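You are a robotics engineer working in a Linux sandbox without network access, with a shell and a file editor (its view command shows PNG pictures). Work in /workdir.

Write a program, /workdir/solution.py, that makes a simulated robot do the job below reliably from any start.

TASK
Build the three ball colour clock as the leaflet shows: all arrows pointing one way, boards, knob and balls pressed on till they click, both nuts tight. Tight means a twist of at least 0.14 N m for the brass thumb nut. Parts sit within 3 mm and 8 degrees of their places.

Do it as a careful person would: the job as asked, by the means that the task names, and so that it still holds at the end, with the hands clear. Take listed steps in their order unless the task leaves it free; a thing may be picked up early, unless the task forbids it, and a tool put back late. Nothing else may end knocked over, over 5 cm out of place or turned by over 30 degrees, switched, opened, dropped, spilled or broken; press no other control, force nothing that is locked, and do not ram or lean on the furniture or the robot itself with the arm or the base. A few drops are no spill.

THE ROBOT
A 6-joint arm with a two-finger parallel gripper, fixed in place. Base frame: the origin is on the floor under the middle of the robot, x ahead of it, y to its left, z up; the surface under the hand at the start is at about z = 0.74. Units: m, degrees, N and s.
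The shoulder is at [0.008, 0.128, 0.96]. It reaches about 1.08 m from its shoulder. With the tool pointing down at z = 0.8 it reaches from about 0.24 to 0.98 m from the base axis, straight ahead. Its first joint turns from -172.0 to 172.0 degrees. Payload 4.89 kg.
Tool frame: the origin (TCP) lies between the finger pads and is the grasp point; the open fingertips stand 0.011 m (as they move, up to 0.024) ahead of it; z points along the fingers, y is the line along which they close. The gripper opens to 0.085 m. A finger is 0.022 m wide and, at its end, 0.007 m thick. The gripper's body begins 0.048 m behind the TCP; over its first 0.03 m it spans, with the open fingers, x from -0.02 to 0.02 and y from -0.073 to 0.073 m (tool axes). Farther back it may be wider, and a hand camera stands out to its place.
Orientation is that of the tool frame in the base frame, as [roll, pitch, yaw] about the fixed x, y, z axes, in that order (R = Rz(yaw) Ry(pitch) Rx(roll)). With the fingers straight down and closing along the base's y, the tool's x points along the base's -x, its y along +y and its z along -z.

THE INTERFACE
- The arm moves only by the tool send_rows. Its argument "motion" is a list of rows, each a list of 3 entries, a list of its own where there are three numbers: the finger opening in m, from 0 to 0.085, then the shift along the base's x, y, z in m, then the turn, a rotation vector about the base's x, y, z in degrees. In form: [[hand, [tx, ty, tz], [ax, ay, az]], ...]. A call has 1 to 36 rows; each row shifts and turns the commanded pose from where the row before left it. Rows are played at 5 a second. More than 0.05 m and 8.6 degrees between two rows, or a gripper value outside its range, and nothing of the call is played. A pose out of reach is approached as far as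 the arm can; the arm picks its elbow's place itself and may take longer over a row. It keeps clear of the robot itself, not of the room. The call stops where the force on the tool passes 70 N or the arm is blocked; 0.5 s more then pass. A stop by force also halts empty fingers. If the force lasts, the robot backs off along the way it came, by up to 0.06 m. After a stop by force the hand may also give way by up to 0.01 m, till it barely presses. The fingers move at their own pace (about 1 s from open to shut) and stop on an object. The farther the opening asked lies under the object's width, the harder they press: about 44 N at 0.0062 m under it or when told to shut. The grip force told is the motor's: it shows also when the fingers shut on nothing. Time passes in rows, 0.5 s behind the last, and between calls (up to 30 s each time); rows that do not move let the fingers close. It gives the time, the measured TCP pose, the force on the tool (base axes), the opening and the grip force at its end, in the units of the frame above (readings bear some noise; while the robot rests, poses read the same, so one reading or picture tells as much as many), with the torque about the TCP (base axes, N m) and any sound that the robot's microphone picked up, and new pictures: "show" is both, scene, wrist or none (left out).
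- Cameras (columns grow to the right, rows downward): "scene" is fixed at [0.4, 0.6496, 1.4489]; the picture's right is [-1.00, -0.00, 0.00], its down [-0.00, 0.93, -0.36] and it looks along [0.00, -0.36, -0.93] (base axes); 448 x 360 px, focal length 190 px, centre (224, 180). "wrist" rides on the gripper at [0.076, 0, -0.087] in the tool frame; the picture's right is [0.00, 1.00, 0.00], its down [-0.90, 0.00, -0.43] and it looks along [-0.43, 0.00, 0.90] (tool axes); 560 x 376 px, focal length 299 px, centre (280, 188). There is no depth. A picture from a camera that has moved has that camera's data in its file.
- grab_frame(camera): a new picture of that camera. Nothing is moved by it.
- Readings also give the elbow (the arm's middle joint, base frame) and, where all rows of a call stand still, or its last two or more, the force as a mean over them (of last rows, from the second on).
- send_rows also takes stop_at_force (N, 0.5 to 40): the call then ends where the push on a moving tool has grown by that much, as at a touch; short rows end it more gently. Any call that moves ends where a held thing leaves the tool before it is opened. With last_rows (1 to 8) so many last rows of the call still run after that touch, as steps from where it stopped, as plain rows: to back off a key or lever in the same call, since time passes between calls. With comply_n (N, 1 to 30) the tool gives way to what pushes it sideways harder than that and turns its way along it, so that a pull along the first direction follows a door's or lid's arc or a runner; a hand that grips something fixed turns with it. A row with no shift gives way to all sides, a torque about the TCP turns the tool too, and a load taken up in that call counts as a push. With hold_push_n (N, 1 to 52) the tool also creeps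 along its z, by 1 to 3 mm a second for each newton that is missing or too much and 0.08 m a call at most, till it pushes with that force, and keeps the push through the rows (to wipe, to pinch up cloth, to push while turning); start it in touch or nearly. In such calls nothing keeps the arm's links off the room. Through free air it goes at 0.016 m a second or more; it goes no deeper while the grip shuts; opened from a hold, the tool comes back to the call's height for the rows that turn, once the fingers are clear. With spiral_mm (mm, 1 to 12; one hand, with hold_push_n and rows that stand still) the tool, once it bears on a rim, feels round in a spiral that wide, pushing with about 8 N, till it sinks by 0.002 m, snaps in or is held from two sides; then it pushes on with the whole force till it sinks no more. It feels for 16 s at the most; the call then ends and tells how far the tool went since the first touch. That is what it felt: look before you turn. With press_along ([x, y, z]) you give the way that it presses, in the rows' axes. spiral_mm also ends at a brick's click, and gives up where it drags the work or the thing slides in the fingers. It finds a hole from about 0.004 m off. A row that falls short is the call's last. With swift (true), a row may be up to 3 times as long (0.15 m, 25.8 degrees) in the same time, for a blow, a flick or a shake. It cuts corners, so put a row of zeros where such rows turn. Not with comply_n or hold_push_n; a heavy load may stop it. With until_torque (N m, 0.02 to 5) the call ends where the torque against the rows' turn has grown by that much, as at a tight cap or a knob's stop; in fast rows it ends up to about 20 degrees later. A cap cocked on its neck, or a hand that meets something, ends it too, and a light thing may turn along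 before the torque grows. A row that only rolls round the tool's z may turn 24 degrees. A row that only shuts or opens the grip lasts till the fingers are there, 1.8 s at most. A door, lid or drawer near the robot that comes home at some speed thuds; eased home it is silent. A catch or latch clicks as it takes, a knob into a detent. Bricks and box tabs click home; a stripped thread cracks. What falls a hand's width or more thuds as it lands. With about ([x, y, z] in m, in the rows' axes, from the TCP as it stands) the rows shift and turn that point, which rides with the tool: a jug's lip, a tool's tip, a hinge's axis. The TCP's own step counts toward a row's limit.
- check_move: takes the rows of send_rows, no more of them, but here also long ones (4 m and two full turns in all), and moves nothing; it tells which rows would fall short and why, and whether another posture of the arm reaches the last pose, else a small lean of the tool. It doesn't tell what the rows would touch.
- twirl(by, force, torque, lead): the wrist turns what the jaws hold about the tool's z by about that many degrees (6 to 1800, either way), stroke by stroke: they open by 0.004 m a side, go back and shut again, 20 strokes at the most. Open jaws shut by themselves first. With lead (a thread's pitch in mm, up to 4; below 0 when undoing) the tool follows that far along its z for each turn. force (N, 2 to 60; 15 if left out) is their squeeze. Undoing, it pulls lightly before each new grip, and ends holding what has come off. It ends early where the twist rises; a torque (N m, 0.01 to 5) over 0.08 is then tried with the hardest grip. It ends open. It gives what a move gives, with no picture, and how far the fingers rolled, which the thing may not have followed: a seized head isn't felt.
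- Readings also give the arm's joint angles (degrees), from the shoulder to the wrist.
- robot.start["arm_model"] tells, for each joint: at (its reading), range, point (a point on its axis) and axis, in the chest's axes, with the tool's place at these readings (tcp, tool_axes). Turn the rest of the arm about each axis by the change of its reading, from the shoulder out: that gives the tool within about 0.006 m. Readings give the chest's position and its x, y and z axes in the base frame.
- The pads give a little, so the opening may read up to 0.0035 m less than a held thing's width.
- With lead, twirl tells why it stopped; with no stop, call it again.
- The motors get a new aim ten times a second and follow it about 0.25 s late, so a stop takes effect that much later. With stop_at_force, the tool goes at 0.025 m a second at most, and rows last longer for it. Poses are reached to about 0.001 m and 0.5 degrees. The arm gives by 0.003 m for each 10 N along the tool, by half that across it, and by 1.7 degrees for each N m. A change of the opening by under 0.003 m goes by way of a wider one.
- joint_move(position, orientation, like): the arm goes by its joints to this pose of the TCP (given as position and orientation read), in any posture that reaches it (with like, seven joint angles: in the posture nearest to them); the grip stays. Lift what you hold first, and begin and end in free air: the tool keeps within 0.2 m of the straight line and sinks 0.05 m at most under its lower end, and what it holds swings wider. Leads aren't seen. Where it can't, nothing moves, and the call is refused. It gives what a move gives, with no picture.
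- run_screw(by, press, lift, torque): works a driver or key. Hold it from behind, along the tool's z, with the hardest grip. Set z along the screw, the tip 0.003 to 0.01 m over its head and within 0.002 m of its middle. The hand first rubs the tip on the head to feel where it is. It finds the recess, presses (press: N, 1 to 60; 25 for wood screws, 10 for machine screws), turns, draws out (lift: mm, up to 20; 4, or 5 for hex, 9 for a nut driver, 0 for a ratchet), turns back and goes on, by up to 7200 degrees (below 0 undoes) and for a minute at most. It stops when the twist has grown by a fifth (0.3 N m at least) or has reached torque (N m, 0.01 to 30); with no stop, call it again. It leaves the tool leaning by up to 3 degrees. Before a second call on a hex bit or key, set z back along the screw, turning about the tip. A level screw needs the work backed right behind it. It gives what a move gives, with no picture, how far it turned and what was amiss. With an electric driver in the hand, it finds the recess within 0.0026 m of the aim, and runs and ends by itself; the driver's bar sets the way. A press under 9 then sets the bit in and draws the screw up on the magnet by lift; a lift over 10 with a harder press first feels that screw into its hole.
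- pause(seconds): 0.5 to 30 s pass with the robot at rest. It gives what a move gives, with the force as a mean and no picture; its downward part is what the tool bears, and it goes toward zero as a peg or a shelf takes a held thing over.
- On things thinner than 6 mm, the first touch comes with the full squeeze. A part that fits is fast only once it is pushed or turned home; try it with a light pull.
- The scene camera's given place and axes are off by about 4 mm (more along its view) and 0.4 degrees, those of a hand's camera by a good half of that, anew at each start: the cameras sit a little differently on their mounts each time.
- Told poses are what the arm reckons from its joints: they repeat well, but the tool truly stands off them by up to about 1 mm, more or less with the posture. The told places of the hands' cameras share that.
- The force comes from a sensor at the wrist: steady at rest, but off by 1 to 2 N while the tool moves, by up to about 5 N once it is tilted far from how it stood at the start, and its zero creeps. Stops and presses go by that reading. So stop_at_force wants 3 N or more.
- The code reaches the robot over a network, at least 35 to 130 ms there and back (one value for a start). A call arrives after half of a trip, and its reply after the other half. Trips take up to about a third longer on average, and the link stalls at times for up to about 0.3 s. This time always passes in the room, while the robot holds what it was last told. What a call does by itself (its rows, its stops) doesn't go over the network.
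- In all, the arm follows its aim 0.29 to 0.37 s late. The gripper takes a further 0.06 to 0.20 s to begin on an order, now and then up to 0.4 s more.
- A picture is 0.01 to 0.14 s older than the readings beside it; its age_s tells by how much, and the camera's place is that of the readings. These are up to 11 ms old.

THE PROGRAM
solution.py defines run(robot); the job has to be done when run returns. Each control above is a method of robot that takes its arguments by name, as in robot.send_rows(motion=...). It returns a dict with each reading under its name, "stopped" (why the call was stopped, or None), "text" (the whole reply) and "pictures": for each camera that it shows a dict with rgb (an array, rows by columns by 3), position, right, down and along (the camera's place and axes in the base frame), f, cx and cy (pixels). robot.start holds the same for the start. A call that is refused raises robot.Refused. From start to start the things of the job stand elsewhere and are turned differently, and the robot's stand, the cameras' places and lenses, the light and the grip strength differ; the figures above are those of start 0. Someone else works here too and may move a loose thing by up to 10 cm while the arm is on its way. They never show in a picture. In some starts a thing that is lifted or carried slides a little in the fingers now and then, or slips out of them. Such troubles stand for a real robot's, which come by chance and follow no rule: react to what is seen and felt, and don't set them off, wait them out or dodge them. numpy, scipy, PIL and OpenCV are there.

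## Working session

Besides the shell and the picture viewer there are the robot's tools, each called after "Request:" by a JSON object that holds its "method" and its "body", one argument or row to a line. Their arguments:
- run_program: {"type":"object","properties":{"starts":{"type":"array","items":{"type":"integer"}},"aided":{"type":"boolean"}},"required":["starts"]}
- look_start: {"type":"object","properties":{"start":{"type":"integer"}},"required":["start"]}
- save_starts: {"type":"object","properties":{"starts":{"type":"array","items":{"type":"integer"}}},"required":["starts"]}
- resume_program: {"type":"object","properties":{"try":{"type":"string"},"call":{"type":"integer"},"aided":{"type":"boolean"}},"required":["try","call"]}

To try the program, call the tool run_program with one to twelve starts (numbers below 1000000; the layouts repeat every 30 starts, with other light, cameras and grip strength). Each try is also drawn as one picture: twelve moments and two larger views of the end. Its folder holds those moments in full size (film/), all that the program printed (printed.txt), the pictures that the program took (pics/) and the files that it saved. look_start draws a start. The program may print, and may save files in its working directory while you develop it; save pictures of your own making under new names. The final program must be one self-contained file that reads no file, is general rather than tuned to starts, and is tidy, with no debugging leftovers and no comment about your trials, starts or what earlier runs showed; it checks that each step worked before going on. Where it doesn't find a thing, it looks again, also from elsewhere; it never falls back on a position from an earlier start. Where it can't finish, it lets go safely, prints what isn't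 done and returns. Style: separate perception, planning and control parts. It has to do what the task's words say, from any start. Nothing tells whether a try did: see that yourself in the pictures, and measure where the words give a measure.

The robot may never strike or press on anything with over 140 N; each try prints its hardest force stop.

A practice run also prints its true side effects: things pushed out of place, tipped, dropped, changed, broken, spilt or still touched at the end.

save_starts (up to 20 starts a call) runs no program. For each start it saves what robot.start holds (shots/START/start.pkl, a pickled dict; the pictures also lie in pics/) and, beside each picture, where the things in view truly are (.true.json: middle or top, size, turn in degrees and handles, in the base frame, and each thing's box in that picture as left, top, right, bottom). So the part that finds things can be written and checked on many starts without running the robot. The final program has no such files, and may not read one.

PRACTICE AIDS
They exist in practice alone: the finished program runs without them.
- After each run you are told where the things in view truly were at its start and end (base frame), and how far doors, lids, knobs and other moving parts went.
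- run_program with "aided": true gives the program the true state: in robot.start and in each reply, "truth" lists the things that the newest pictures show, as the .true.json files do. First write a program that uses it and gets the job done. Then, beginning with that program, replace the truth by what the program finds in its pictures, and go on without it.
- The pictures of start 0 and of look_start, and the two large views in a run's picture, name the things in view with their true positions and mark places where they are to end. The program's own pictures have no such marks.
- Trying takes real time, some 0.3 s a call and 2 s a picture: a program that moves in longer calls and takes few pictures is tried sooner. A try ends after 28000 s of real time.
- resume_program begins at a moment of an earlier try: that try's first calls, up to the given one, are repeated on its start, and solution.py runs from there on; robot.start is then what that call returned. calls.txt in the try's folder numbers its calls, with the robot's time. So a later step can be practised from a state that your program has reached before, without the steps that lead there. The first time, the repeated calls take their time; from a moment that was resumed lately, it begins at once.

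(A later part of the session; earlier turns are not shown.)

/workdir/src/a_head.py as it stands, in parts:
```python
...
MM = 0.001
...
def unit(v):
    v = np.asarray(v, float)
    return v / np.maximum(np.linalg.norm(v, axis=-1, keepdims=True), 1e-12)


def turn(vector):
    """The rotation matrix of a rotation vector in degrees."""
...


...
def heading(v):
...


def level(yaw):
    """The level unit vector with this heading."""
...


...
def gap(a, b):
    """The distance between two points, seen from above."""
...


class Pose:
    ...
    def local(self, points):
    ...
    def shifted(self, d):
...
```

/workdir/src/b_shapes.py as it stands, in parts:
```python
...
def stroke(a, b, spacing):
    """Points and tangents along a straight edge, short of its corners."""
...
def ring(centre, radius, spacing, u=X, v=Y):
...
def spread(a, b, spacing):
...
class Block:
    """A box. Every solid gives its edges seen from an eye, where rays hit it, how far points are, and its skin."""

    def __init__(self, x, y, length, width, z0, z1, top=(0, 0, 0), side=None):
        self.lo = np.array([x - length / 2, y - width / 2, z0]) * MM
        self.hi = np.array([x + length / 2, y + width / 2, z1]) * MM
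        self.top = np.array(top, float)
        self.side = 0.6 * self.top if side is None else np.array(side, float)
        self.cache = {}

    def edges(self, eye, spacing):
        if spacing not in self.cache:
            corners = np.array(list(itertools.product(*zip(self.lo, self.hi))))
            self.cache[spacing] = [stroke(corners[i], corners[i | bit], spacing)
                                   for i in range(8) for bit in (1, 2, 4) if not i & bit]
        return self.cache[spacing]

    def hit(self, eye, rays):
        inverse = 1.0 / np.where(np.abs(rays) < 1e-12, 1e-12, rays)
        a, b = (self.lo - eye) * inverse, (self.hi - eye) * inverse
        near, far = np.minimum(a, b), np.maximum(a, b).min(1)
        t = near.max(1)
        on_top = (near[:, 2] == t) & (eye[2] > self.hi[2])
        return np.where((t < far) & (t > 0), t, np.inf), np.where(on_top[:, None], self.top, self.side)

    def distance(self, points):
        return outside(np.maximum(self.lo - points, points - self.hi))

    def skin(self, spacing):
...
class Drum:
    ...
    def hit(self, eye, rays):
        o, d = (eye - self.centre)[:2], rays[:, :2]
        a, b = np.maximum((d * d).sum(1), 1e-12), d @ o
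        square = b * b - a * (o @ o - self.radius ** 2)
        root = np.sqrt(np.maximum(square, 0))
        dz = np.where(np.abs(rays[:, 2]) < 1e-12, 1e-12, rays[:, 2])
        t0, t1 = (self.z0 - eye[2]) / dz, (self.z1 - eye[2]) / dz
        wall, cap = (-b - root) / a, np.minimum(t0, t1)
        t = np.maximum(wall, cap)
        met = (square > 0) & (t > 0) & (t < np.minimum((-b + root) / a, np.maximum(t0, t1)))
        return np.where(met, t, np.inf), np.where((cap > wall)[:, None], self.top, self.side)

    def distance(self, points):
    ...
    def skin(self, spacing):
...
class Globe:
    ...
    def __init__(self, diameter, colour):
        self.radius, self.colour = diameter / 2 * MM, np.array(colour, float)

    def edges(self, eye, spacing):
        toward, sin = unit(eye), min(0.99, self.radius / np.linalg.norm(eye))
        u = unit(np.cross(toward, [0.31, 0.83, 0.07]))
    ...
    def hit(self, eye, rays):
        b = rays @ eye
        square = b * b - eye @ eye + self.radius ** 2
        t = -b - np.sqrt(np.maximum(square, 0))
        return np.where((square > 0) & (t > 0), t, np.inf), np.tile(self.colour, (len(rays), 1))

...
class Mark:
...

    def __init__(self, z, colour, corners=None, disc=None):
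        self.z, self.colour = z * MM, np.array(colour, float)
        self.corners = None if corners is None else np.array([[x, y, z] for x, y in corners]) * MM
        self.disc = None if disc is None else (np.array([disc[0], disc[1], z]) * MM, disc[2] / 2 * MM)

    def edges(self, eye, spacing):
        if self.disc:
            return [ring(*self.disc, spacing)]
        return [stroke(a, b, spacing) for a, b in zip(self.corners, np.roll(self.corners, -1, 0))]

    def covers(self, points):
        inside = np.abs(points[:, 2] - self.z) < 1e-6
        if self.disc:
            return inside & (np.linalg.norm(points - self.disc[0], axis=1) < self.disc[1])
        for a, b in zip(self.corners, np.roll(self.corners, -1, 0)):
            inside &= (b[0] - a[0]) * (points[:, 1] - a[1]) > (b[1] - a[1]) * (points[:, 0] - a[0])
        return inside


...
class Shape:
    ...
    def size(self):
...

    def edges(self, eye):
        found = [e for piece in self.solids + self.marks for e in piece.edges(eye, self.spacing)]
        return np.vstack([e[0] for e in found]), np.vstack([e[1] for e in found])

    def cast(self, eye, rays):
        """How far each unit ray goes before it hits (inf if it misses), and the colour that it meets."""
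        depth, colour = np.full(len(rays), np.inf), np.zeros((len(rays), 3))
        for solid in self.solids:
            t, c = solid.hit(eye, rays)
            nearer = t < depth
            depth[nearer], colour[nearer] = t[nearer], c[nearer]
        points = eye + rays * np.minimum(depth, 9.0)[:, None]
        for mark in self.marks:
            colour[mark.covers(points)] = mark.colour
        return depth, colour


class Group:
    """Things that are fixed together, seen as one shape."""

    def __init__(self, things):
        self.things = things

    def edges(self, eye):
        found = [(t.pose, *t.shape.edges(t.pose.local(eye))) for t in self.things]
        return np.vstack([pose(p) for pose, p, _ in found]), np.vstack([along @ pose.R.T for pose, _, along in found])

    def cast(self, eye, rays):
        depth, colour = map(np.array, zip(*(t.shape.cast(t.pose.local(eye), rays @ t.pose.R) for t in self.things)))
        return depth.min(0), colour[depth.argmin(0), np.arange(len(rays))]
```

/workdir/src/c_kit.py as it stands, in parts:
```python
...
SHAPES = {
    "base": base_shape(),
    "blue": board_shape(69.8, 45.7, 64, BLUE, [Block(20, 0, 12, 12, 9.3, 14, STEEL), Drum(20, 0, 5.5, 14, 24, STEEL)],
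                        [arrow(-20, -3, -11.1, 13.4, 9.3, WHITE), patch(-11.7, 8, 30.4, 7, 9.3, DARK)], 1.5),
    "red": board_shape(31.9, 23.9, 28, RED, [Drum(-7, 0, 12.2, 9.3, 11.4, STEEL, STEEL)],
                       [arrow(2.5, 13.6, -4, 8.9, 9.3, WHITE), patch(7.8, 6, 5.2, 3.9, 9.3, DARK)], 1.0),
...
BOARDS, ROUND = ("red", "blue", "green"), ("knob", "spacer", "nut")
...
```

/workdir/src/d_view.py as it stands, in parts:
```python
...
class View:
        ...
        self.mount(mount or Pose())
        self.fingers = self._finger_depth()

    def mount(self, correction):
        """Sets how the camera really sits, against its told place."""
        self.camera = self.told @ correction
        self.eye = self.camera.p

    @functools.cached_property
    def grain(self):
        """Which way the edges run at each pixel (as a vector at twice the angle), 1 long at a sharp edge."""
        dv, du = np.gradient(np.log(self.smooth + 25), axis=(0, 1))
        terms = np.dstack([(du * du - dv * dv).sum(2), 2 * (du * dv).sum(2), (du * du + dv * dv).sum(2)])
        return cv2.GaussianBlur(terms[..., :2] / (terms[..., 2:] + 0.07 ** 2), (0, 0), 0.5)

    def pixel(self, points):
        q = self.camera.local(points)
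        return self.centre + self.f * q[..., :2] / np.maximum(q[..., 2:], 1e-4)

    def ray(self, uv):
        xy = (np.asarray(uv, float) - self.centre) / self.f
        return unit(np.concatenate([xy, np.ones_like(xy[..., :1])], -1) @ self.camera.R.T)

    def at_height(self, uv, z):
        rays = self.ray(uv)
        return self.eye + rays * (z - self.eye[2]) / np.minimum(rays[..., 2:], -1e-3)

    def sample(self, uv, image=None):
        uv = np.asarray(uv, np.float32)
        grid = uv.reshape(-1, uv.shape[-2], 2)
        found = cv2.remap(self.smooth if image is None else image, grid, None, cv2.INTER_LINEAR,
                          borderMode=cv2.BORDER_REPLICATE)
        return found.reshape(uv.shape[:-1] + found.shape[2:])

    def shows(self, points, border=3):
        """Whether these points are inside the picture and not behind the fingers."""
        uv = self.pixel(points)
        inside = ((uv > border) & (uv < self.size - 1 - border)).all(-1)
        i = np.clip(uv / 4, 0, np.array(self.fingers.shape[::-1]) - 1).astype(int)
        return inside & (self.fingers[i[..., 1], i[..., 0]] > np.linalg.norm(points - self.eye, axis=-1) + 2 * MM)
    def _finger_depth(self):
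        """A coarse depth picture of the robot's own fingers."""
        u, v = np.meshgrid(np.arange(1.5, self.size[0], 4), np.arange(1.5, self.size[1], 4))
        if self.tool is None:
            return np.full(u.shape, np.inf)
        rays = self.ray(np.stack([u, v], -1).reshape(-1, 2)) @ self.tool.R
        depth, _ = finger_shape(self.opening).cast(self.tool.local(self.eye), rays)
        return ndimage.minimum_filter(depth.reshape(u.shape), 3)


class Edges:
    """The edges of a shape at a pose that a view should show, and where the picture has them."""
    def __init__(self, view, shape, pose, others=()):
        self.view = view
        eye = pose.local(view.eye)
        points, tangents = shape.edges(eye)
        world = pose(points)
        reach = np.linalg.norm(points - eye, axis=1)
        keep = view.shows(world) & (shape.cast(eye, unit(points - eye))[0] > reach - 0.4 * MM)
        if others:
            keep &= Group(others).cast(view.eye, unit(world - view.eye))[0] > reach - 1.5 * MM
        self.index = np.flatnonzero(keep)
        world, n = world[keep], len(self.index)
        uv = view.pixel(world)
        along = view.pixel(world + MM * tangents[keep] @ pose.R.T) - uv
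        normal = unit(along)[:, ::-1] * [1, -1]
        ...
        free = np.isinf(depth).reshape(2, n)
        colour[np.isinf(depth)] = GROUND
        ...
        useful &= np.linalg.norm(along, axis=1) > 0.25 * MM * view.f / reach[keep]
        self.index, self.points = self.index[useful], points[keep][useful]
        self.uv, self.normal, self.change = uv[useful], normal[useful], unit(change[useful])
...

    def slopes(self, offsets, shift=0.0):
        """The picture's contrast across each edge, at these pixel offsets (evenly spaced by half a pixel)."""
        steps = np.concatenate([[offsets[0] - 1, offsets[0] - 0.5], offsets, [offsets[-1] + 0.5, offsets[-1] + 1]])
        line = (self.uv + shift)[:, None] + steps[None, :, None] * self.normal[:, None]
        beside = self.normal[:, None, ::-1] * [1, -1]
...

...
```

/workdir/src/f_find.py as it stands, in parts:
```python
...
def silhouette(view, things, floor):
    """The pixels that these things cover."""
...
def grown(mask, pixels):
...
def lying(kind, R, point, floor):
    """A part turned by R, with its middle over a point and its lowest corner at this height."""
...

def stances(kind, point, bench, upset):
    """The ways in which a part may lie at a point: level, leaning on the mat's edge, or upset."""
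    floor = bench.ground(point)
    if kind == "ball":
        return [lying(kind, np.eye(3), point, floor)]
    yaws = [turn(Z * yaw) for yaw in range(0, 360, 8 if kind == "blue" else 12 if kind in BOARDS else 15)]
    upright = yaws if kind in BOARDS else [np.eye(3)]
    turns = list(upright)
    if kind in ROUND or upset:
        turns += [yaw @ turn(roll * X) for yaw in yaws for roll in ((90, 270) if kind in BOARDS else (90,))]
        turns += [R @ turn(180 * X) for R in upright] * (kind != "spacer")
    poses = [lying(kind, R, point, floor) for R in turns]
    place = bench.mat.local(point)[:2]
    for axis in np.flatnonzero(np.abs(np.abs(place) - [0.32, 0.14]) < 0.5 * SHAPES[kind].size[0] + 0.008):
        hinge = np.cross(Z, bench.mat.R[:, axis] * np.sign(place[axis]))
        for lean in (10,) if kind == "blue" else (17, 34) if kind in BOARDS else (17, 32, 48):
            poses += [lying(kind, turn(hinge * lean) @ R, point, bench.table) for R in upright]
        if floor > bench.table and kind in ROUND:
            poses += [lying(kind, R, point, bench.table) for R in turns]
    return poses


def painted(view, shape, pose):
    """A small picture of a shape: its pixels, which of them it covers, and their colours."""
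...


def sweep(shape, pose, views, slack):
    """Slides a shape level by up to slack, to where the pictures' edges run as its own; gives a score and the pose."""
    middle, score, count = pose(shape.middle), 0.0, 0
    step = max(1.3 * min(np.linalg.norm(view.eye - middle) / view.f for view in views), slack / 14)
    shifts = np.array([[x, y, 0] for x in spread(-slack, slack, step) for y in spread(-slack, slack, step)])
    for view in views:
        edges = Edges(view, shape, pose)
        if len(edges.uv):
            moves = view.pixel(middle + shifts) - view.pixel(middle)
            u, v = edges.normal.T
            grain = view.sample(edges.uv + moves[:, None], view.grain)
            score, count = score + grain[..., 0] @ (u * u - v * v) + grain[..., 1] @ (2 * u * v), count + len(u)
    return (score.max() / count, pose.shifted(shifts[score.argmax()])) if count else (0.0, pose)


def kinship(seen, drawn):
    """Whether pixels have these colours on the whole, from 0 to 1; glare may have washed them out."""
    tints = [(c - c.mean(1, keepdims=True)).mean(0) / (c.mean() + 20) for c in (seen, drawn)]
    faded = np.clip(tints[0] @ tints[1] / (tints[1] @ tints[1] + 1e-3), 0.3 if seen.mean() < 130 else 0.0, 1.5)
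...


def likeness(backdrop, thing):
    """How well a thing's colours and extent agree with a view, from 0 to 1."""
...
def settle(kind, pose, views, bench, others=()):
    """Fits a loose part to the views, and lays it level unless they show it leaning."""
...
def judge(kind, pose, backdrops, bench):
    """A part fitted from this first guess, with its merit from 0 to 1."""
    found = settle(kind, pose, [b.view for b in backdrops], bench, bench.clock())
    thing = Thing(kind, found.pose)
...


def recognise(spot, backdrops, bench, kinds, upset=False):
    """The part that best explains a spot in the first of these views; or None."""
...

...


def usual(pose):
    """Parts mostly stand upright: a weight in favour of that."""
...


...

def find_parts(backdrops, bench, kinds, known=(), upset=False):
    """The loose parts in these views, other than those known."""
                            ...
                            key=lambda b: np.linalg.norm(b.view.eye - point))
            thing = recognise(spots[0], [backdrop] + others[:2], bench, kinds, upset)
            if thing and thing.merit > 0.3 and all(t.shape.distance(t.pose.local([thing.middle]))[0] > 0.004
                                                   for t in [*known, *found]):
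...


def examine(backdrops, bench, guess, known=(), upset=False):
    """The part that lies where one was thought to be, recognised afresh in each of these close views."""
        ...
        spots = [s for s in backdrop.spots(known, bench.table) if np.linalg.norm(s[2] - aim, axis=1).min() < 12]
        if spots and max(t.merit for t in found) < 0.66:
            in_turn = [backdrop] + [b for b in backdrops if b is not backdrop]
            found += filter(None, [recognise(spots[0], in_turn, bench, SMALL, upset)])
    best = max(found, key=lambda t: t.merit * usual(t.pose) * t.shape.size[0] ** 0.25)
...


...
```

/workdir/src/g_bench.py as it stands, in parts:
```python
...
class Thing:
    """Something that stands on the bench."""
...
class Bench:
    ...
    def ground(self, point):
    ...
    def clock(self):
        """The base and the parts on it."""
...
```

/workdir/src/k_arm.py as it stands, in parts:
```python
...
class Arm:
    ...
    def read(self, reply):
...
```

```bash
cd /workdir && python3 - <<'E'
s=open('src/b_shapes.py').read()
def rep(a,b,cnt=1):
    global s
    assert a in s,a
    s=s.replace(a,b)
rep('''    """A box. Every solid gives its edges seen from an eye, where rays hit it, how far points are, and its skin."""''',
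'''    """A box.

    Every solid gives its sharp edges, its curved outline as seen from an eye, how far rays go till they hit it
    (and whether on an end face), how far points are from it, and points on its skin.
    """''')
rep('''        self.cache = {}

    def edges(self, eye, spacing):
        if spacing not in self.cache:
            corners = np.array(list(itertools.product(*zip(self.lo, self.hi))))
            self.cache[spacing] = [stroke(corners[i], corners[i | bit], spacing)
                                   for i in range(8) for bit in (1, 2, 4) if not i & bit]
        return self.cache[spacing]

    def hit(self, eye, rays):
        inverse = 1.0 / np.where(np.abs(rays) < 1e-12, 1e-12, rays)
        a, b = (self.lo - eye) * inverse, (self.hi - eye) * inverse
        near, far = np.minimum(a, b), np.maximum(a, b).min(1)
        t = near.max(1)
        on_top = (near[:, 2] == t) & (eye[2] > self.hi[2])
        return np.where((t < far) & (t > 0), t, np.inf), np.where(on_top[:, None], self.top, self.side)
''','''
    def edges(self, spacing):
        corners = np.array(list(itertools.product(*zip(self.lo, self.hi))))
        return [stroke(corners[i], corners[i | bit], spacing) for i in range(8) for bit in (1, 2, 4) if not i & bit]

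    def outline(self, eye, spacing):
        return []

    def hit(self, eye, rays):
        a, b = (self.lo - eye)[:, None] / rays, (self.hi - eye)[:, None] / rays
        near, far = np.minimum(a, b), np.maximum(a, b).min(0)
        t = near.max(0)
        return np.where((t < far) & (t > 0), t, np.inf), (near[2] == t) & (eye[2] > self.hi[2])
''')
rep('''    def edges(self, eye, spacing):
        found = [ring(self.centre + z * Z, self.radius, spacing) for z in (self.z0, self.z1)]
        toward = (eye - self.centre) * [1, 1, 0]
        cos = min(1.0, self.radius / max(np.linalg.norm(toward), 1e-9))
        for sign in (-1, 1):
            out = cos * unit(toward) + sign * np.sqrt(1 - cos * cos) * np.cross(Z, unit(toward))
            foot = self.centre + self.radius * out
            found.append(stroke(foot + self.z0 * Z, foot + self.z1 * Z, spacing))
        return found

    def hit(self, eye, rays):
        o, d = (eye - self.centre)[:2], rays[:, :2]
        a, b = np.maximum((d * d).sum(1), 1e-12), d @ o
        square = b * b - a * (o @ o - self.radius ** 2)
        root = np.sqrt(np.maximum(square, 0))
        dz = np.where(np.abs(rays[:, 2]) < 1e-12, 1e-12, rays[:, 2])
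        t0, t1 = (self.z0 - eye[2]) / dz, (self.z1 - eye[2]) / dz
''','''    def edges(self, spacing):
        return [ring(self.centre + z * Z, self.radius, spacing) for z in (self.z0, self.z1)]

    def outline(self, eye, spacing):
        aside = np.degrees(np.arccos(self.radius / max(gap(eye, self.centre), self.radius)))
        points, tangents = stroke(self.centre + self.z0 * Z, self.centre + self.z1 * Z, spacing)
        return [(points + self.radius * level(heading(eye - self.centre) + a), tangents) for a in (-aside, aside)]

    def hit(self, eye, rays):
        o = (eye - self.centre)[:2]
        a, b = rays[0] ** 2 + rays[1] ** 2, o @ rays[:2]
        square = b * b - a * (o @ o - self.radius ** 2)
        root = np.sqrt(np.maximum(square, 0))
        t0, t1 = (self.z0 - eye[2]) / rays[2], (self.z1 - eye[2]) / rays[2]
''')
rep("np.where((cap > wall)[:, None], self.top, self.side)","cap > wall")
rep('''        self.radius, self.colour = diameter / 2 * MM, np.array(colour, float)

    def edges(self, eye, spacing):
''','''        self.radius = diameter / 2 * MM
        self.top = self.side = np.array(colour, float)

    def edges(self, spacing):
        return []

    def outline(self, eye, spacing):
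''')
rep("b = rays @ eye\n","b = eye @ rays\n")
rep("np.tile(self.colour, (len(rays), 1))","t > 0")
rep('''    def edges(self, eye, spacing):
        if self.disc:''','''    def edges(self, spacing):
        if self.disc:''')
rep('''        inside = np.abs(points[:, 2] - self.z) < 1e-6
        if self.disc:
            return inside & (np.linalg.norm(points - self.disc[0], axis=1) < self.disc[1])
        for a, b in zip(self.corners, np.roll(self.corners, -1, 0)):
            inside &= (b[0] - a[0]) * (points[:, 1] - a[1]) > (b[1] - a[1]) * (points[:, 0] - a[0])
        return inside
''','''        x, y, z = points
        inside = np.abs(z - self.z) < 1e-6
        if self.disc:
            return inside & (np.hypot(x - self.disc[0][0], y - self.disc[0][1]) < self.disc[1])
        for a, b in self.sides:
            inside &= (b[0] - a[0]) * (y - a[1]) > (b[1] - a[1]) * (x - a[0])
        return inside
''')
rep('''        self.corners = None if corners is None else np.array([[x, y, z] for x, y in corners]) * MM
''','''        corners = [np.array([x, y, z]) * MM for x, y in corners]
        self.sides = list(zip(corners, corners[1:] + corners[:1]))
''')
rep("corners=None, disc=None","corners=(), disc=None")
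rep("for a, b in zip(self.corners, np.roll(self.corners, -1, 0))]","for a, b in self.sides]")
a=s.index("    def edges(self, eye):\n        found = [e for piece"); b=s.index("class Group")
s=s[:a]+'''    @functools.cached_property
    def sharp(self):
        return [edge for piece in self.solids + self.marks for edge in piece.edges(self.spacing)]

    def edges(self, eye):
        """Points on the edges that might be seen from an eye, and their tangents."""
        found = self.sharp + [edge for solid in self.solids for edge in solid.outline(eye, self.spacing)]
        return np.concatenate([e[0] for e in found]), np.concatenate([e[1] for e in found])

    def cast(self, eye, rays, paint=True):
        """How far each unit ray goes before it hits (inf if it misses), and the colour that it meets."""
        rays = np.ascontiguousarray(rays.T) + 1e-13
        depths, ends = map(np.array, zip(*(solid.hit(eye, rays) for solid in self.solids)))
        if not paint:
            return depths.min(0), None
        nearest = depths.argmin(0), np.arange(depths.shape[1])
        colour = np.array([[solid.side, solid.top] for solid in self.solids])[nearest[0], ends[nearest].astype(int)]
        points = eye[:, None] + rays * np.minimum(depths[nearest], 9.0)
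        for mark in self.marks:
            colour[mark.covers(points)] = mark.colour
        return depths[nearest], colour


'''+s[b:]
a=s.index("    def cast(self, eye, rays):\n        depth, colour = map")
s=s[:a]+'''    def cast(self, eye, rays, paint=True):
        depths, colours = zip(*(t.shape.cast(t.pose.local(eye), rays @ t.pose.R, paint) for t in self.things))
        return np.min(depths, 0), np.array(colours)[np.argmin(depths, 0), np.arange(len(rays))] if paint else None


'''
open('src/b_shapes.py','w').write(s)
s=open('src/d_view.py').read()
rep("shape.cast(eye, unit(points - eye))[0]","shape.cast(eye, unit(points - eye), False)[0]")
rep("unit(world - view.eye))[0]","unit(world - view.eye), False)[0]")
rep("self.tool.local(self.eye), rays)","self.tool.local(self.eye), rays, False)")
rep('''        self.index = np.flatnonzero(keep)
        world, n = world[keep], len(self.index)
''','''        world, n = world[keep], keep.sum()
''')
rep("self.index, self.points = self.index[useful], points[keep][useful]","self.points = points[keep][useful]")
rep("def slopes(self, offsets, shift=0.0)","def slopes(self, offsets)")
rep("(self.uv + shift)[:, None]","self.uv[:, None]")
rep('''        terms = np.dstack([(du * du - dv * dv).sum(2), 2 * (du * dv).sum(2), (du * du + dv * dv).sum(2)])
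        return cv2.GaussianBlur(terms[..., :2] / (terms[..., 2:] + 0.07 ** 2), (0, 0), 0.5)
''','''        strength = (du * du + dv * dv).sum(2) + 0.07 ** 2
        return [cv2.GaussianBlur(term.sum(2) / strength, (0, 0), 0.5) for term in (du * du - dv * dv, 2 * du * dv)]
''')
open('src/d_view.py','w').write(s)
s=open('src/a_head.py').read()
rep("return v / np.maximum(np.linalg.norm(v, axis=-1, keepdims=True), 1e-12)","return v / np.sqrt(np.einsum(\"...i,...i\", v, v) + 1e-24)[..., None]")
open('src/a_head.py','w').write(s)
s=open('src/f_find.py').read()
a=s.index("def sweep("); b=s.index("def kinship")
s=s[:a]+'''def sweep(shape, pose, views, slack):
    """Slides a shape level by up to slack, to where the pictures' edges run as its own; gives a score and the pose."""
    middle, score, count = pose(shape.middle), 0.0, 0
    step = max(1.4 * min(np.linalg.norm(view.eye - middle) / view.f for view in views), slack / 12)
    shifts = np.stack(np.meshgrid(*[spread(-slack, slack, step)] * 2, 0), -1).reshape(-1, 3)
    for view in views:
        edges = Edges(view, shape, pose)
        if len(edges.uv):
            some = slice(None, None, 1 + len(edges.uv) // 90)
            moves = (view.pixel(middle + shifts) - view.pixel(middle)).astype(np.float32)
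            (u, v), uv = edges.normal[some].T, edges.uv[some].astype(np.float32)
            grid = [uv[:, i] + moves[:, i, None] for i in (0, 1)]
            grain = [cv2.remap(term, *grid, cv2.INTER_LINEAR) for term in view.grain]
            score, count = score + grain[0] @ (u * u - v * v) + grain[1] @ (2 * u * v), count + len(u)
    return (score.max() / count, pose.shifted(shifts[score.argmax()])) if count else (0.0, pose)


'''+s[b:]
rep("found = settle(kind, pose, [b.view for b in backdrops], bench, bench.clock())",
    "near = [t for t in bench.clock() if t.shape.distance(t.pose.local([pose.p]))[0] < 0.045]\n    found = settle(kind, pose, [b.view for b in backdrops], bench, near)")
a=s.index("def stances("); b=s.index("def painted")
s=s[:a]+'''def stances(kind, point, bench, upset):
    """The ways in which a part may lie at a point: upright, on the level or on the mat's edge; or else upset."""
    floor = bench.ground(point)
    yaws = [turn(Z * yaw) for yaw in range(0, 360, 8 if kind == "blue" else 12 if kind in BOARDS else 15)]
    turns = yaws if kind in BOARDS else [np.eye(3)]
    if upset:
        sideways = [yaw @ turn(roll * X) for yaw in yaws for roll in ((90, 270) if kind in BOARDS else (90,))]
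        turns = (sideways + [R @ turn(180 * X) for R in turns] * (kind != "spacer")) * (kind != "ball")
    poses = [lying(kind, R, point, floor) for R in turns]
    place = bench.mat.local(point)[:2]
    for axis in np.flatnonzero(np.abs(np.abs(place) - [0.32, 0.14]) < 0.5 * SHAPES[kind].size[0] + 0.01):
        hinge = np.cross(Z, bench.mat.R[:, axis] * np.sign(place[axis]))
        leans = () if upset or kind == "ball" else (10,) if kind == "blue" else (17, 34) if kind in BOARDS else (20, 45)
        poses += [lying(kind, turn(hinge * lean) @ R, point, bench.table) for R in turns for lean in leans]
        if floor > bench.table and kind not in BOARDS:
            poses += [lying(kind, R, point, bench.table) for R in turns]
    return poses


'''+s[b:]
a=s.index("def recognise("); b=s.index("def usual")
s=s[:a]+'''def recognise(spot, backdrops, bench, kinds, enough, tumbled=ROUND):
    """The part that best explains a spot in the first of these views; or None. Tumbled kinds may lie upset."""
    point, _, pixels = spot
    first, views = backdrops[0], [b.view for b in backdrops]
    colours = first.evened[pixels[:, 1], pixels[:, 0]]
    extent = np.ptp(first.view.at_height(pixels, point[2]), axis=0).max()
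    chances = {}
    for kind in kinds:
        _, covered, colour = painted(first.view, SHAPES[kind], lying(kind, np.eye(3), point, bench.table))
        share, kin = covered.sum() / len(pixels), kinship(colours, colour[covered])
        if share < 0.5 or share < 5 and kin > 0.02:
            chances[kind] = (kin + 0.05) * min(share, 1 / share)
    kinds = sorted(chances, key=chances.get, reverse=True)
    best, best_rank = None, 0.0
    for kind, upset in [(kind, False) for kind in kinds] + [(kind, True) for kind in kinds if kind in tumbled]:
        slack = np.clip(abs(extent - SHAPES[kind].size[0]) / 2, 0.008, 0.03)
        matches = [sweep(SHAPES[kind], pose, views[:2], slack) for pose in stances(kind, point, bench, upset)]
        matches.sort(key=lambda m: -m[0] * usual(m[1]))
        for score, pose in matches[:3]:
            if score > 0.75 * matches[0][0] and likeness(first, Thing(kind, pose)) > 0.06:
                thing = judge(kind, pose, backdrops, bench)
                explained = grown(silhouette(first.view, [thing], 0), 2)[pixels[:, 1], pixels[:, 0]].mean()
                rank = thing.merit * min(1.0, explained + 0.1) * usual(thing.pose)
                best, best_rank = (thing, rank) if rank > best_rank else (best, best_rank)
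        if best_rank > enough:
            break
    return best


'''+s[b:]
rep("def find_parts(backdrops, bench, kinds, known=(), upset=False)","def find_parts(backdrops, bench, kinds, known=(), tumbled=ROUND)")
rep("bench, kinds, upset)\n            if thing","bench, kinds, 0.56, tumbled)\n            if thing")
rep("guess, known=(), upset=False)","guess, known=(), tumbled=ROUND)")
rep("SMALL, upset)","SMALL, 0.66, tumbled)")
rep("for t in found) < 0.66","for t in found) < 0.62")
open('src/f_find.py','w').write(s)
E
export OMP_NUM_THREADS=1 OPENBLAS_NUM_THREADS=1; rm -f pics/a.png; cd dev; sed -i 's/(2 if k==.bar. else 40)/(2 if k=="bar" else 6)/' t3.py; time python3 t3.py | tail -22; time python3 t2.py
```

```text
0 t=17 ['bar/0 [0. 0. 0.] 0.49']
15 t=11 []
1 t=23 [('hole', 97, 97)]
2 t=10 [('hole', 180, 180), ('hole', 180, 180)]
3 t=9 []
4 t=14 []
7 t=12 []
9 t=10 []
10 t=7 ['bar/17 [1. 0. 9.] 0.66', 'green/0 [  0. 180.   1.] 0.70']
14 t=15 ['ball/0 [2. 0. 0.] 0.50']
16 t=15 []
19 t=8 [('hole', 97, None)]
22 t=8 []
29 t=10 [('hole', 127, 129)]
blue 13 merit [0.69 0.75 0.77] err med [0.6 0.3 0. ]
ball 42 merit [0.5  0.61 0.68] err med [0.6 0.  0. ]
red 14 merit [0.68 0.78 0.82] err med [0.6 0.2 0. ]
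green 40 merit [0.62 0.66 0.7 ] err med [0.7 0.3 0. ]
nut 28 merit [0.6  0.7  0.78] err med [0.5 0.  0. ]
knob 14 merit [0.69 0.74 0.77] err med [0.7 0.  0. ]
spacer 28 merit [0.52 0.67 0.71] err med [0.5 0.  0. ]
bar 14 merit [0.49 0.64 0.7 ] err med [0.4 0.1 0.6]
0 t=26 min=[0.45 0.5  0.55] ['WRONG green/0->spacer 0.55', 'FALSE spacer 0.42 [-0.31  0.13]', 'FALSE spacer 0.35 [-0.26  0.13]', 'FALSE spacer 0.59 [-0.39 -0.01]']
15 t=12 min=[0.38 0.54 0.59] ['blue/0 [6. 0. 0.] 0.38']
1 t=15 min=[0.49 0.55 0.58] ['FALSE spacer 0.35 [-0.11 -0.11]']
2 t=11 min=[0.51 0.54 0.64] []
3 t=9 min=[0.43 0.54 0.6 ] ['ball/0 [4. 0. 0.] 0.43', 'MISS spacer 0']
4 t=11 min=[0.54 0.59 0.61] []
7 t=9 min=[0.58 0.6  0.63] []
9 t=9 min=[0.55 0.59 0.59] []
10 t=17 min=[0.57 0.59 0.6 ] ['WRONG green/0->spacer 0.57', 'WRONG spacer/0->knob 0.60', 'FALSE spacer 0.41 [-0.2   0.01]', 'FALSE spacer 0.42 [-0.06 -0.05]']
14 t=13 min=[0.43 0.55 0.57] ['knob/89 [ 2.  0. 83.] 0.74']
16 t=9 min=[0.63 0.64 0.66] ['WRONG nut/90->knob 0.71']
19 t=11 min=[0.58 0.63 0.68] ['WRONG nut/90->knob 0.63', 'WRONG spacer/0->knob 0.58']
22 t=13 min=[0.36 0.58 0.62] ['green/0 [  5. 179.   1.] 0.36']
29 t=10 min=[0.51 0.58 0.64] ['bar/13 [1. 1. 8.] 0.70']
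real	1m31.546s
user	2m48.660s
sys	0m2.230s

real	1m32.053s
user	2m54.038s
sys	0m1.349s
```

```bash
cd /workdir
cat dev/arm0.py dev/x.py dev/e7.py dev/e8.py; ls runs | tail -30; ls shots | wc -l; ls shots/0 shots/0/pics; head -c 1200 shots/0/pics/*scene.true.json
```

```text
import pickle
class Arm:
    def __init__(self, robot):
        self.robot, self.reach = robot, Reach(robot.start)
        self.opening = 0.085
        self.mount = Pose()
        self.truth=robot.start.get('truth',[])
        self.read(robot.start)

    def read(self, reply):
        self.reply = reply
        self.pose = Pose(Rotation.from_euler("xyz", reply["orientation"], degrees=True).as_matrix(), reply["position"])
        self.force, self.torque = np.array(reply["ft_force"]), np.array(reply["ft_torque"])
        self.width = reply["gripper_width"]
        return reply

    def rows(self, poses):
        return [[float(self.opening), (b.p - a.p).tolist(), turn_vector(b.R @ a.R.T).tolist()] for a, b in zip(poses, poses[1:])]

    def send(self, rows, **options):
        for i in range(0, len(rows), 36):
            reply = self.read(self.robot.send_rows(motion=rows[i:i + 36], **options))
            if reply["stopped"] or "out of reach" in reply["text"]:
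                if 'as was asked' not in str(reply['stopped']): print('STOP',reply['stopped'],[l for l in reply['text'].split('\n') if 'reach' in l])
                break
        return reply

    def still(self, n=1):
        return [[float(self.opening), [0, 0, 0], [0, 0, 0]]] * n

    def move(self, target, opening=None, step=0.045, **options):
        if opening is not None: self.opening=opening
        if not self.reach.allows(target): print('NOT ALLOWED',target.p,self.reach.solve(target)[:2]); return None
        sweep = self.reach.path(self.pose, target, 2)[1]
        n = int(np.ceil(max(np.linalg.norm(target.p - self.pose.p) / step, sweep / 7.5,1)))
        share = np.concatenate([[0],np.cumsum([0.5]+[1]*(n-1)+[0.5])])/n
        return self.send(self.rows(self.reach.path(self.pose, target, share)[0]) + self.still(1), **options)

    def grip(self, opening):
        self.opening=opening
        return self.send(self.still(2))

    def look(self,tag=None):
        o=self.robot.grab_frame(camera='wrist'); self.truth=o.get('truth',[])
        if tag: pickle.dump((o['pictures']['wrist'],self.truth,self.reply['position'],self.reply['orientation'],self.width),open(f'{tag}.pkl','wb'))
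        return View(o['pictures']['wrist'],self.pose,self.width,self.mount)

    def aim(self,point,R,dist,v=-0.12):
        return Pose(R,np.asarray(point)-R@LENS(unit([0,v,1])*dist))

    def hop(self,target,z=0.86,**k):
        if gap(target.p,self.pose.p)>0.01 or self.pose.apart(target)[1]>10:
            if self.pose.p[2]<z-0.002: self.move(Pose(self.pose.R,[*self.pose.p[:2],z]))
            if target.p[2]<z: self.move(Pose(target.R,[*target.p[:2],z]))
        return self.move(target,**k)
NAMES={'clock':'base','black':'bar','cream':'spacer','blue':'blue','red':'red','green':'green','orange':'knob','brass':'nut','white':'ball'}
WIDTH={'blue':0.046,'red':0.024,'green':0.020,'knob':0.0176,'spacer':0.015,'nut':0.0215,'bar':0.038,'ball':0.04}
TIPZ={'blue':0.002,'red':0.002,'green':0.002,'knob':0.004,'spacer':0.005,'nut':0.0045,'bar':-0.003,'ball':0.011}
np.set_printoptions(precision=2,suppress=True,linewidth=170)
class X_:
    def __init__(s,robot):
        s.robot=robot; s.a=Arm(robot); s.T=[]; s.note(); s.n=0
    def note(s):
        for t in s.a.truth:
            k=NAMES.get(t['name'].split()[0])
            if k and not (s.a.width<0.07 and s.a.reply['finger_force']>3 and np.linalg.norm(np.array(t['centre'])-s.a.pose.p)<0.04):
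                s.T=[u for u in s.T if not(u[0]==k and (gap(u[1].p,t['centre'])<0.015 or k in('base','bar','blue','red','knob')))]
                s.T.append((k,flat_pose(t['centre'][:2]+[t['centre'][2] if k=='ball' else t['foot_top_z'][0]],t['yaw']),t))
    def look(s,tag=''):
        s.n+=1; v=s.a.look(f'{s.n:03d}{tag}'); s.note(); return v
    def get(s,k): return [u[1] for u in s.T if u[0]==k]
    def say(s,tag):
        r=s.a.reply; extra=[l for l in r['text'].split('\n') if not l.startswith(('mean f','time','position','orient','ft_','gripper','finger_f','joint','elbow','chest'))]
        print(f"  {tag}: t={r['time']} z={s.a.pose.p[2]*1000:.1f} F={s.a.force} T={s.a.torque} w={s.a.width*1000:.1f} g={r['finger_force']}",[l[:200].replace("the force on the tool changed by as much as was asked; the commanded pose now lies on the row's line, as far along as the tool got",'F') for l in extra])
    def calib(s):
        a=s.a; B=s.get('base')[0]; V=[]
        for yaw,pitch,d in[(45,-20,0.23),(45,20,0.19),(-45,10,0.2),(135,10,0.2),(45,0,0.17)]:
            a.hop(a.aim(B([0,0,0.01]),hand(yaw,pitch),d,-0.15)); V.append(s.look('cal'))
        f,a.mount=calibrate(SHAPES['base'],B,V,Pose()); s.B=f.pose
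        print('calib',f.pose.p*1000,f.pose.yaw,f.pose.tilt,f.shares,a.mount.p*1000,turn_vector(a.mount.R)*100)
    def fine(s,P,n=3,tol=0.00025):
        a=s.a
        for i in range(n):
            a.move(P,step=0.02); e=a.pose.apart(P)
            if e[0]<tol and e[1]<0.25: break
        return e
    def pick(s,k,P,yaw=None):
        a=s.a
        a.grip(0.085) if a.opening<0.08 else None
        for i in range(3):
            a.hop(a.aim(P.p,hand(45,0),0.17,-0.15)); v=s.look(k)
            Q=min(s.get(k),key=lambda q:gap(q.p,P.p))
            if gap(Q.p,P.p)<0.01: break
            P=Q
        f=fit(SHAPES[k],Q,[v],[5,5,0.3,0.1,0.1,5]) if k!='bar' else fit(SHAPES[k],Q.shifted(0.007*Z),[v],[5,5,5,5,5,5],reaches=(9,6,4,2,1.5)); P=f.pose
        print(k,'seen',P.p*1000,round(P.yaw,1),round(f.support,2),'truth',Q.p*1000)
        s.T=[u for u in s.T if not(u[0]==k and gap(u[1].p,Q.p)<0.015)]
        if yaw is None and k in('knob','nut','spacer','ball'): yaw=45
        if yaw is None: yaw=P.yaw if abs(wrap(P.yaw-45))<90 else P.yaw+180
        w=WIDTH[k]; foot=P.p[2]-(0.0195 if k=='ball' else 0)
        G=Pose(hand(yaw),[*P.p[:2],foot+TIPZ[k]+fingertip(w)])
        if k=='bar': G=G.turned(turn_between(Z,P.R[:,2]),P.p)
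        a.move(G.shifted(0.04*Z),opening=w+0.014); s.fine(G,2); a.grip(0.0); s.say('gripped')
        H=a.pose.inverse()@P; H.p[1]=0
        a.move(a.pose.shifted(0.05*Z)); v=s.look('held'+k)
        f=fit(SHAPES[k],a.pose@H,[v],[1,0.5,0.5,1,2,2],axes=a.pose.R); H2=a.pose.inverse()@f.pose
        print('  in hand',H.p*1000,H2.p*1000,turn_vector(H2.R@H.R.T),round(f.support,2),f.count)
        return H2
    def over(s,k,H,seat,h,others=()):
        a=s.a
        h and a.hop((s.B@seat).shifted(h*Z)@H.inverse(),0.85); v=s.look('over'+k)
        f=fit(SHAPES[k],a.pose@H,[v],[1,0.5,0.5,1,2,2],axes=a.pose.R); H2=a.pose.inverse()@f.pose
        b=fit(SHAPES['base'],s.B,[v],[3,3,0.2,0.1,0.1,2],others=[(SHAPES[k],f.pose)]+[(SHAPES[n],s.B@p) for n,p in others])
        print('  over: hand',departure(H2,H),round(f.support,2),'base',departure(b.pose,s.B),round(b.support,2),b.count); s.B=b.pose
        return H2
    def down(s,d,force,step=0.001):
        a=s.a; n=int(np.ceil(d/step)); a.send([[a.opening,[0,0,-d/n],[0,0,0]]]*n,stop_at_force=force)
    def rel(s,H,seat): return departure(s.B.inverse()@s.a.pose@H,seat)
    def leave(s,k):
        a=s.a; a.grip(WIDTH[k]+0.01); a.move(a.pose.shifted(0.05*Z))
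    def insert(s,k,H,seat,h,force=20,touch=5):
        a=s.a
        for i in range(2):
            s.fine((s.B@seat).shifted(h*Z)@H.inverse())
            if i==0: H=s.over(k,H,seat,None)
        print('  at',s.rel(H,seat))
        s.down(h+0.003,touch,0.001); print('  ',s.rel(H,seat)); s.say('touch')
        if force:
            s.down(0.012,force,0.001); print('  ',s.rel(H,seat)); s.say('press')
        return H
SEAT={'knob':flat_pose([-0.015,-0.032,0.025]),'bar':flat_pose([0,0.03,0.028]),'red':flat_pose([0.06,-0.032,0.01]),'blue':flat_pose([-0.035,-0.032,0.01])}
SEAT={'knob':flat_pose([-0.015,-0.032,0.025]),'bar':flat_pose([0,0.03,0.028]),'red':flat_pose([0.06,-0.032,0.01]),'blue':flat_pose([-0.035,-0.032,0.01])}
def run(robot):
    s=X_(robot); a=s.a
    a.move(Pose(hand(45),[0.22,0.6,1.02])); s.look(); a.move(Pose(hand(45),[0.6,0.25,1.02])); s.look()
    s.calib()
    def loose(k): return [p for p in s.get(k) if not(np.abs(s.B.local(p.p)[:2])<[0.11,0.063]).all()]
    def do(k,seat,h,force=20,yaw=None,leave=True):
        H=s.pick(k,loose(k)[0],yaw)
        if k in('knob','spacer','nut','ball'):
            H=Pose(hand(s.B.yaw).T@s.B.R,H.p)
        if k=='bar' and abs(wrap((a.pose@H).yaw-s.B.yaw))>90: H=H@flat_pose([0,0,0],180)
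        a.hop((s.B@seat).shifted((h+0.003)*Z)@H.inverse(),0.86)
        H=s.insert(k,H,seat,h,force)
        if leave:
            s.leave(k); s.look('done'+k); print('  truth',[(s.B.local(u[2]['centre'])*1000,u[2]['tilt'],u[2]['foot_top_z']) for u in s.T if u[0]==k and gap(u[1].p,(s.B@seat).p)<0.03])
        return H
    do('red',SEAT['red'],0.011); do('blue',SEAT['blue'],0.011)
    for x in(-0.046,0,0.046): do('green',flat_pose([x,0.03,0.01]),0.011)
    do('knob',SEAT['knob'],0.013)
    for x in(-0.096,0.096): do('spacer',flat_pose([x,0.03,0.01]),0.037,0)
    do('bar',SEAT['bar'],0.019,0)
    for x in(-0.096,):
        seat=flat_pose([x,0.03,0.033])
        H=do('nut',seat,0.014,0,leave=False)
        pickle.dump((s.B.R,s.B.p,H.R,H.p,a.mount.R,a.mount.p),open('state.pkl','wb'))
        print('STATE',s.B.p.tolist(),s.B.yaw,H.p.tolist())
def run(robot):
    s=X_(robot); a=s.a; a.opening=0.0
    print(robot.start['joint angles'], a.reach.ranges)
    def tr():
        s.a.truth=robot.grab_frame(camera='wrist').get('truth',[])
        print('     ',[(t['centre'],t['yaw'],t['tilt'],t['foot_top_z']) for t in a.truth if 'brass' in t['name'] and gap(t['centre'],a.pose.p)<0.04 or 'base' in t['name']])
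    s.say('start'); tr()
    for i in range(4):
        a.send([[0.0,[0,0,0],[0,0,-7.5]]]*8,hold_push_n=4); s.say('turn'); tr()
    a.read(robot.twirl(by=360,force=15,torque=0.2,lead=1.0)); s.say('twirl'); tr()
    for i in range(3):
        a.read(robot.twirl(by=1200,force=15,torque=0.2,lead=1.0)); s.say('twirl'); tr()
        if a.reply['stopped']: break
    print(a.reply['text'])
002_start1
004_start0
005_start15
006_start15
007_start15
008_start10
008_start26
009_start13
010_start28
011_start28
012_start58
013_start28
014_start28
015_start28
016_start28
017_start0
017_start15
018_start1
018_start10
018_start14
018_start16
018_start19
018_start2
018_start22
018_start29
018_start3
018_start4
018_start7
018_start9
40
shots/0:
pics
start.pkl

shots/0/pics:
000_scene.json
000_scene.png
000_scene.true.json
000_wrist.json
000_wrist.png
000_wrist.true.json
{"time_s": 0.0, "things": [{"name": "clock kit base", "centre": [0.455, 0.467, 0.769], "size": [0.22, 0.125, 0.043], "yaw": -45.0, "tilt": 0, "foot_top_z": [0.748, 0.791], "box": [179, 174, 242, 236]}, {"name": "black ball bar", "centre": [0.362, 0.373, 0.765], "size": [0.216, 0.038, 0.014], "yaw": -45.0, "tilt": 0, "foot_top_z": [0.758, 0.772], "box": [212, 159, 258, 202]}, {"name": "blue controller board", "centre": [0.226, 0.646, 0.76], "size": [0.07, 0.046, 0.024], "yaw": -44.0, "tilt": 0, "foot_top_z": [0.748, 0.772], "box": [263, 241, 288, 267]}, {"name": "red timekeeper board", "centre": [0.132, 0.622, 0.746], "size": [0.032, 0.024, 0.012], "yaw": -102.0, "tilt": 0, "foot_top_z": [0.74, 0.752], "box": [296, 241, 305, 252]}, {"name": "green lamp board", "centre": [0.221, 0.474, 0.755], "size": [0.031, 0.02, 0.014], "yaw": 72.0, "tilt": 0, "foot_top_z": [0.748, 0.762], "box": [268, 200, 275, 209]}, {"name": "green lamp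 board", "centre": [0.147, 0.704, 0.747], "size": [0.031, 0.02, 0.014], "yaw": -7.0, "tilt": 0, "foot_top_z": [0.74, 0.754], "box": [295, 269, 305, 277]}, {"name": "green lamp board", "centre": [0.141, 0.528, 0.755], "size": [0.031, 0.02, 0.014], "yaw": -84.0, "t
```

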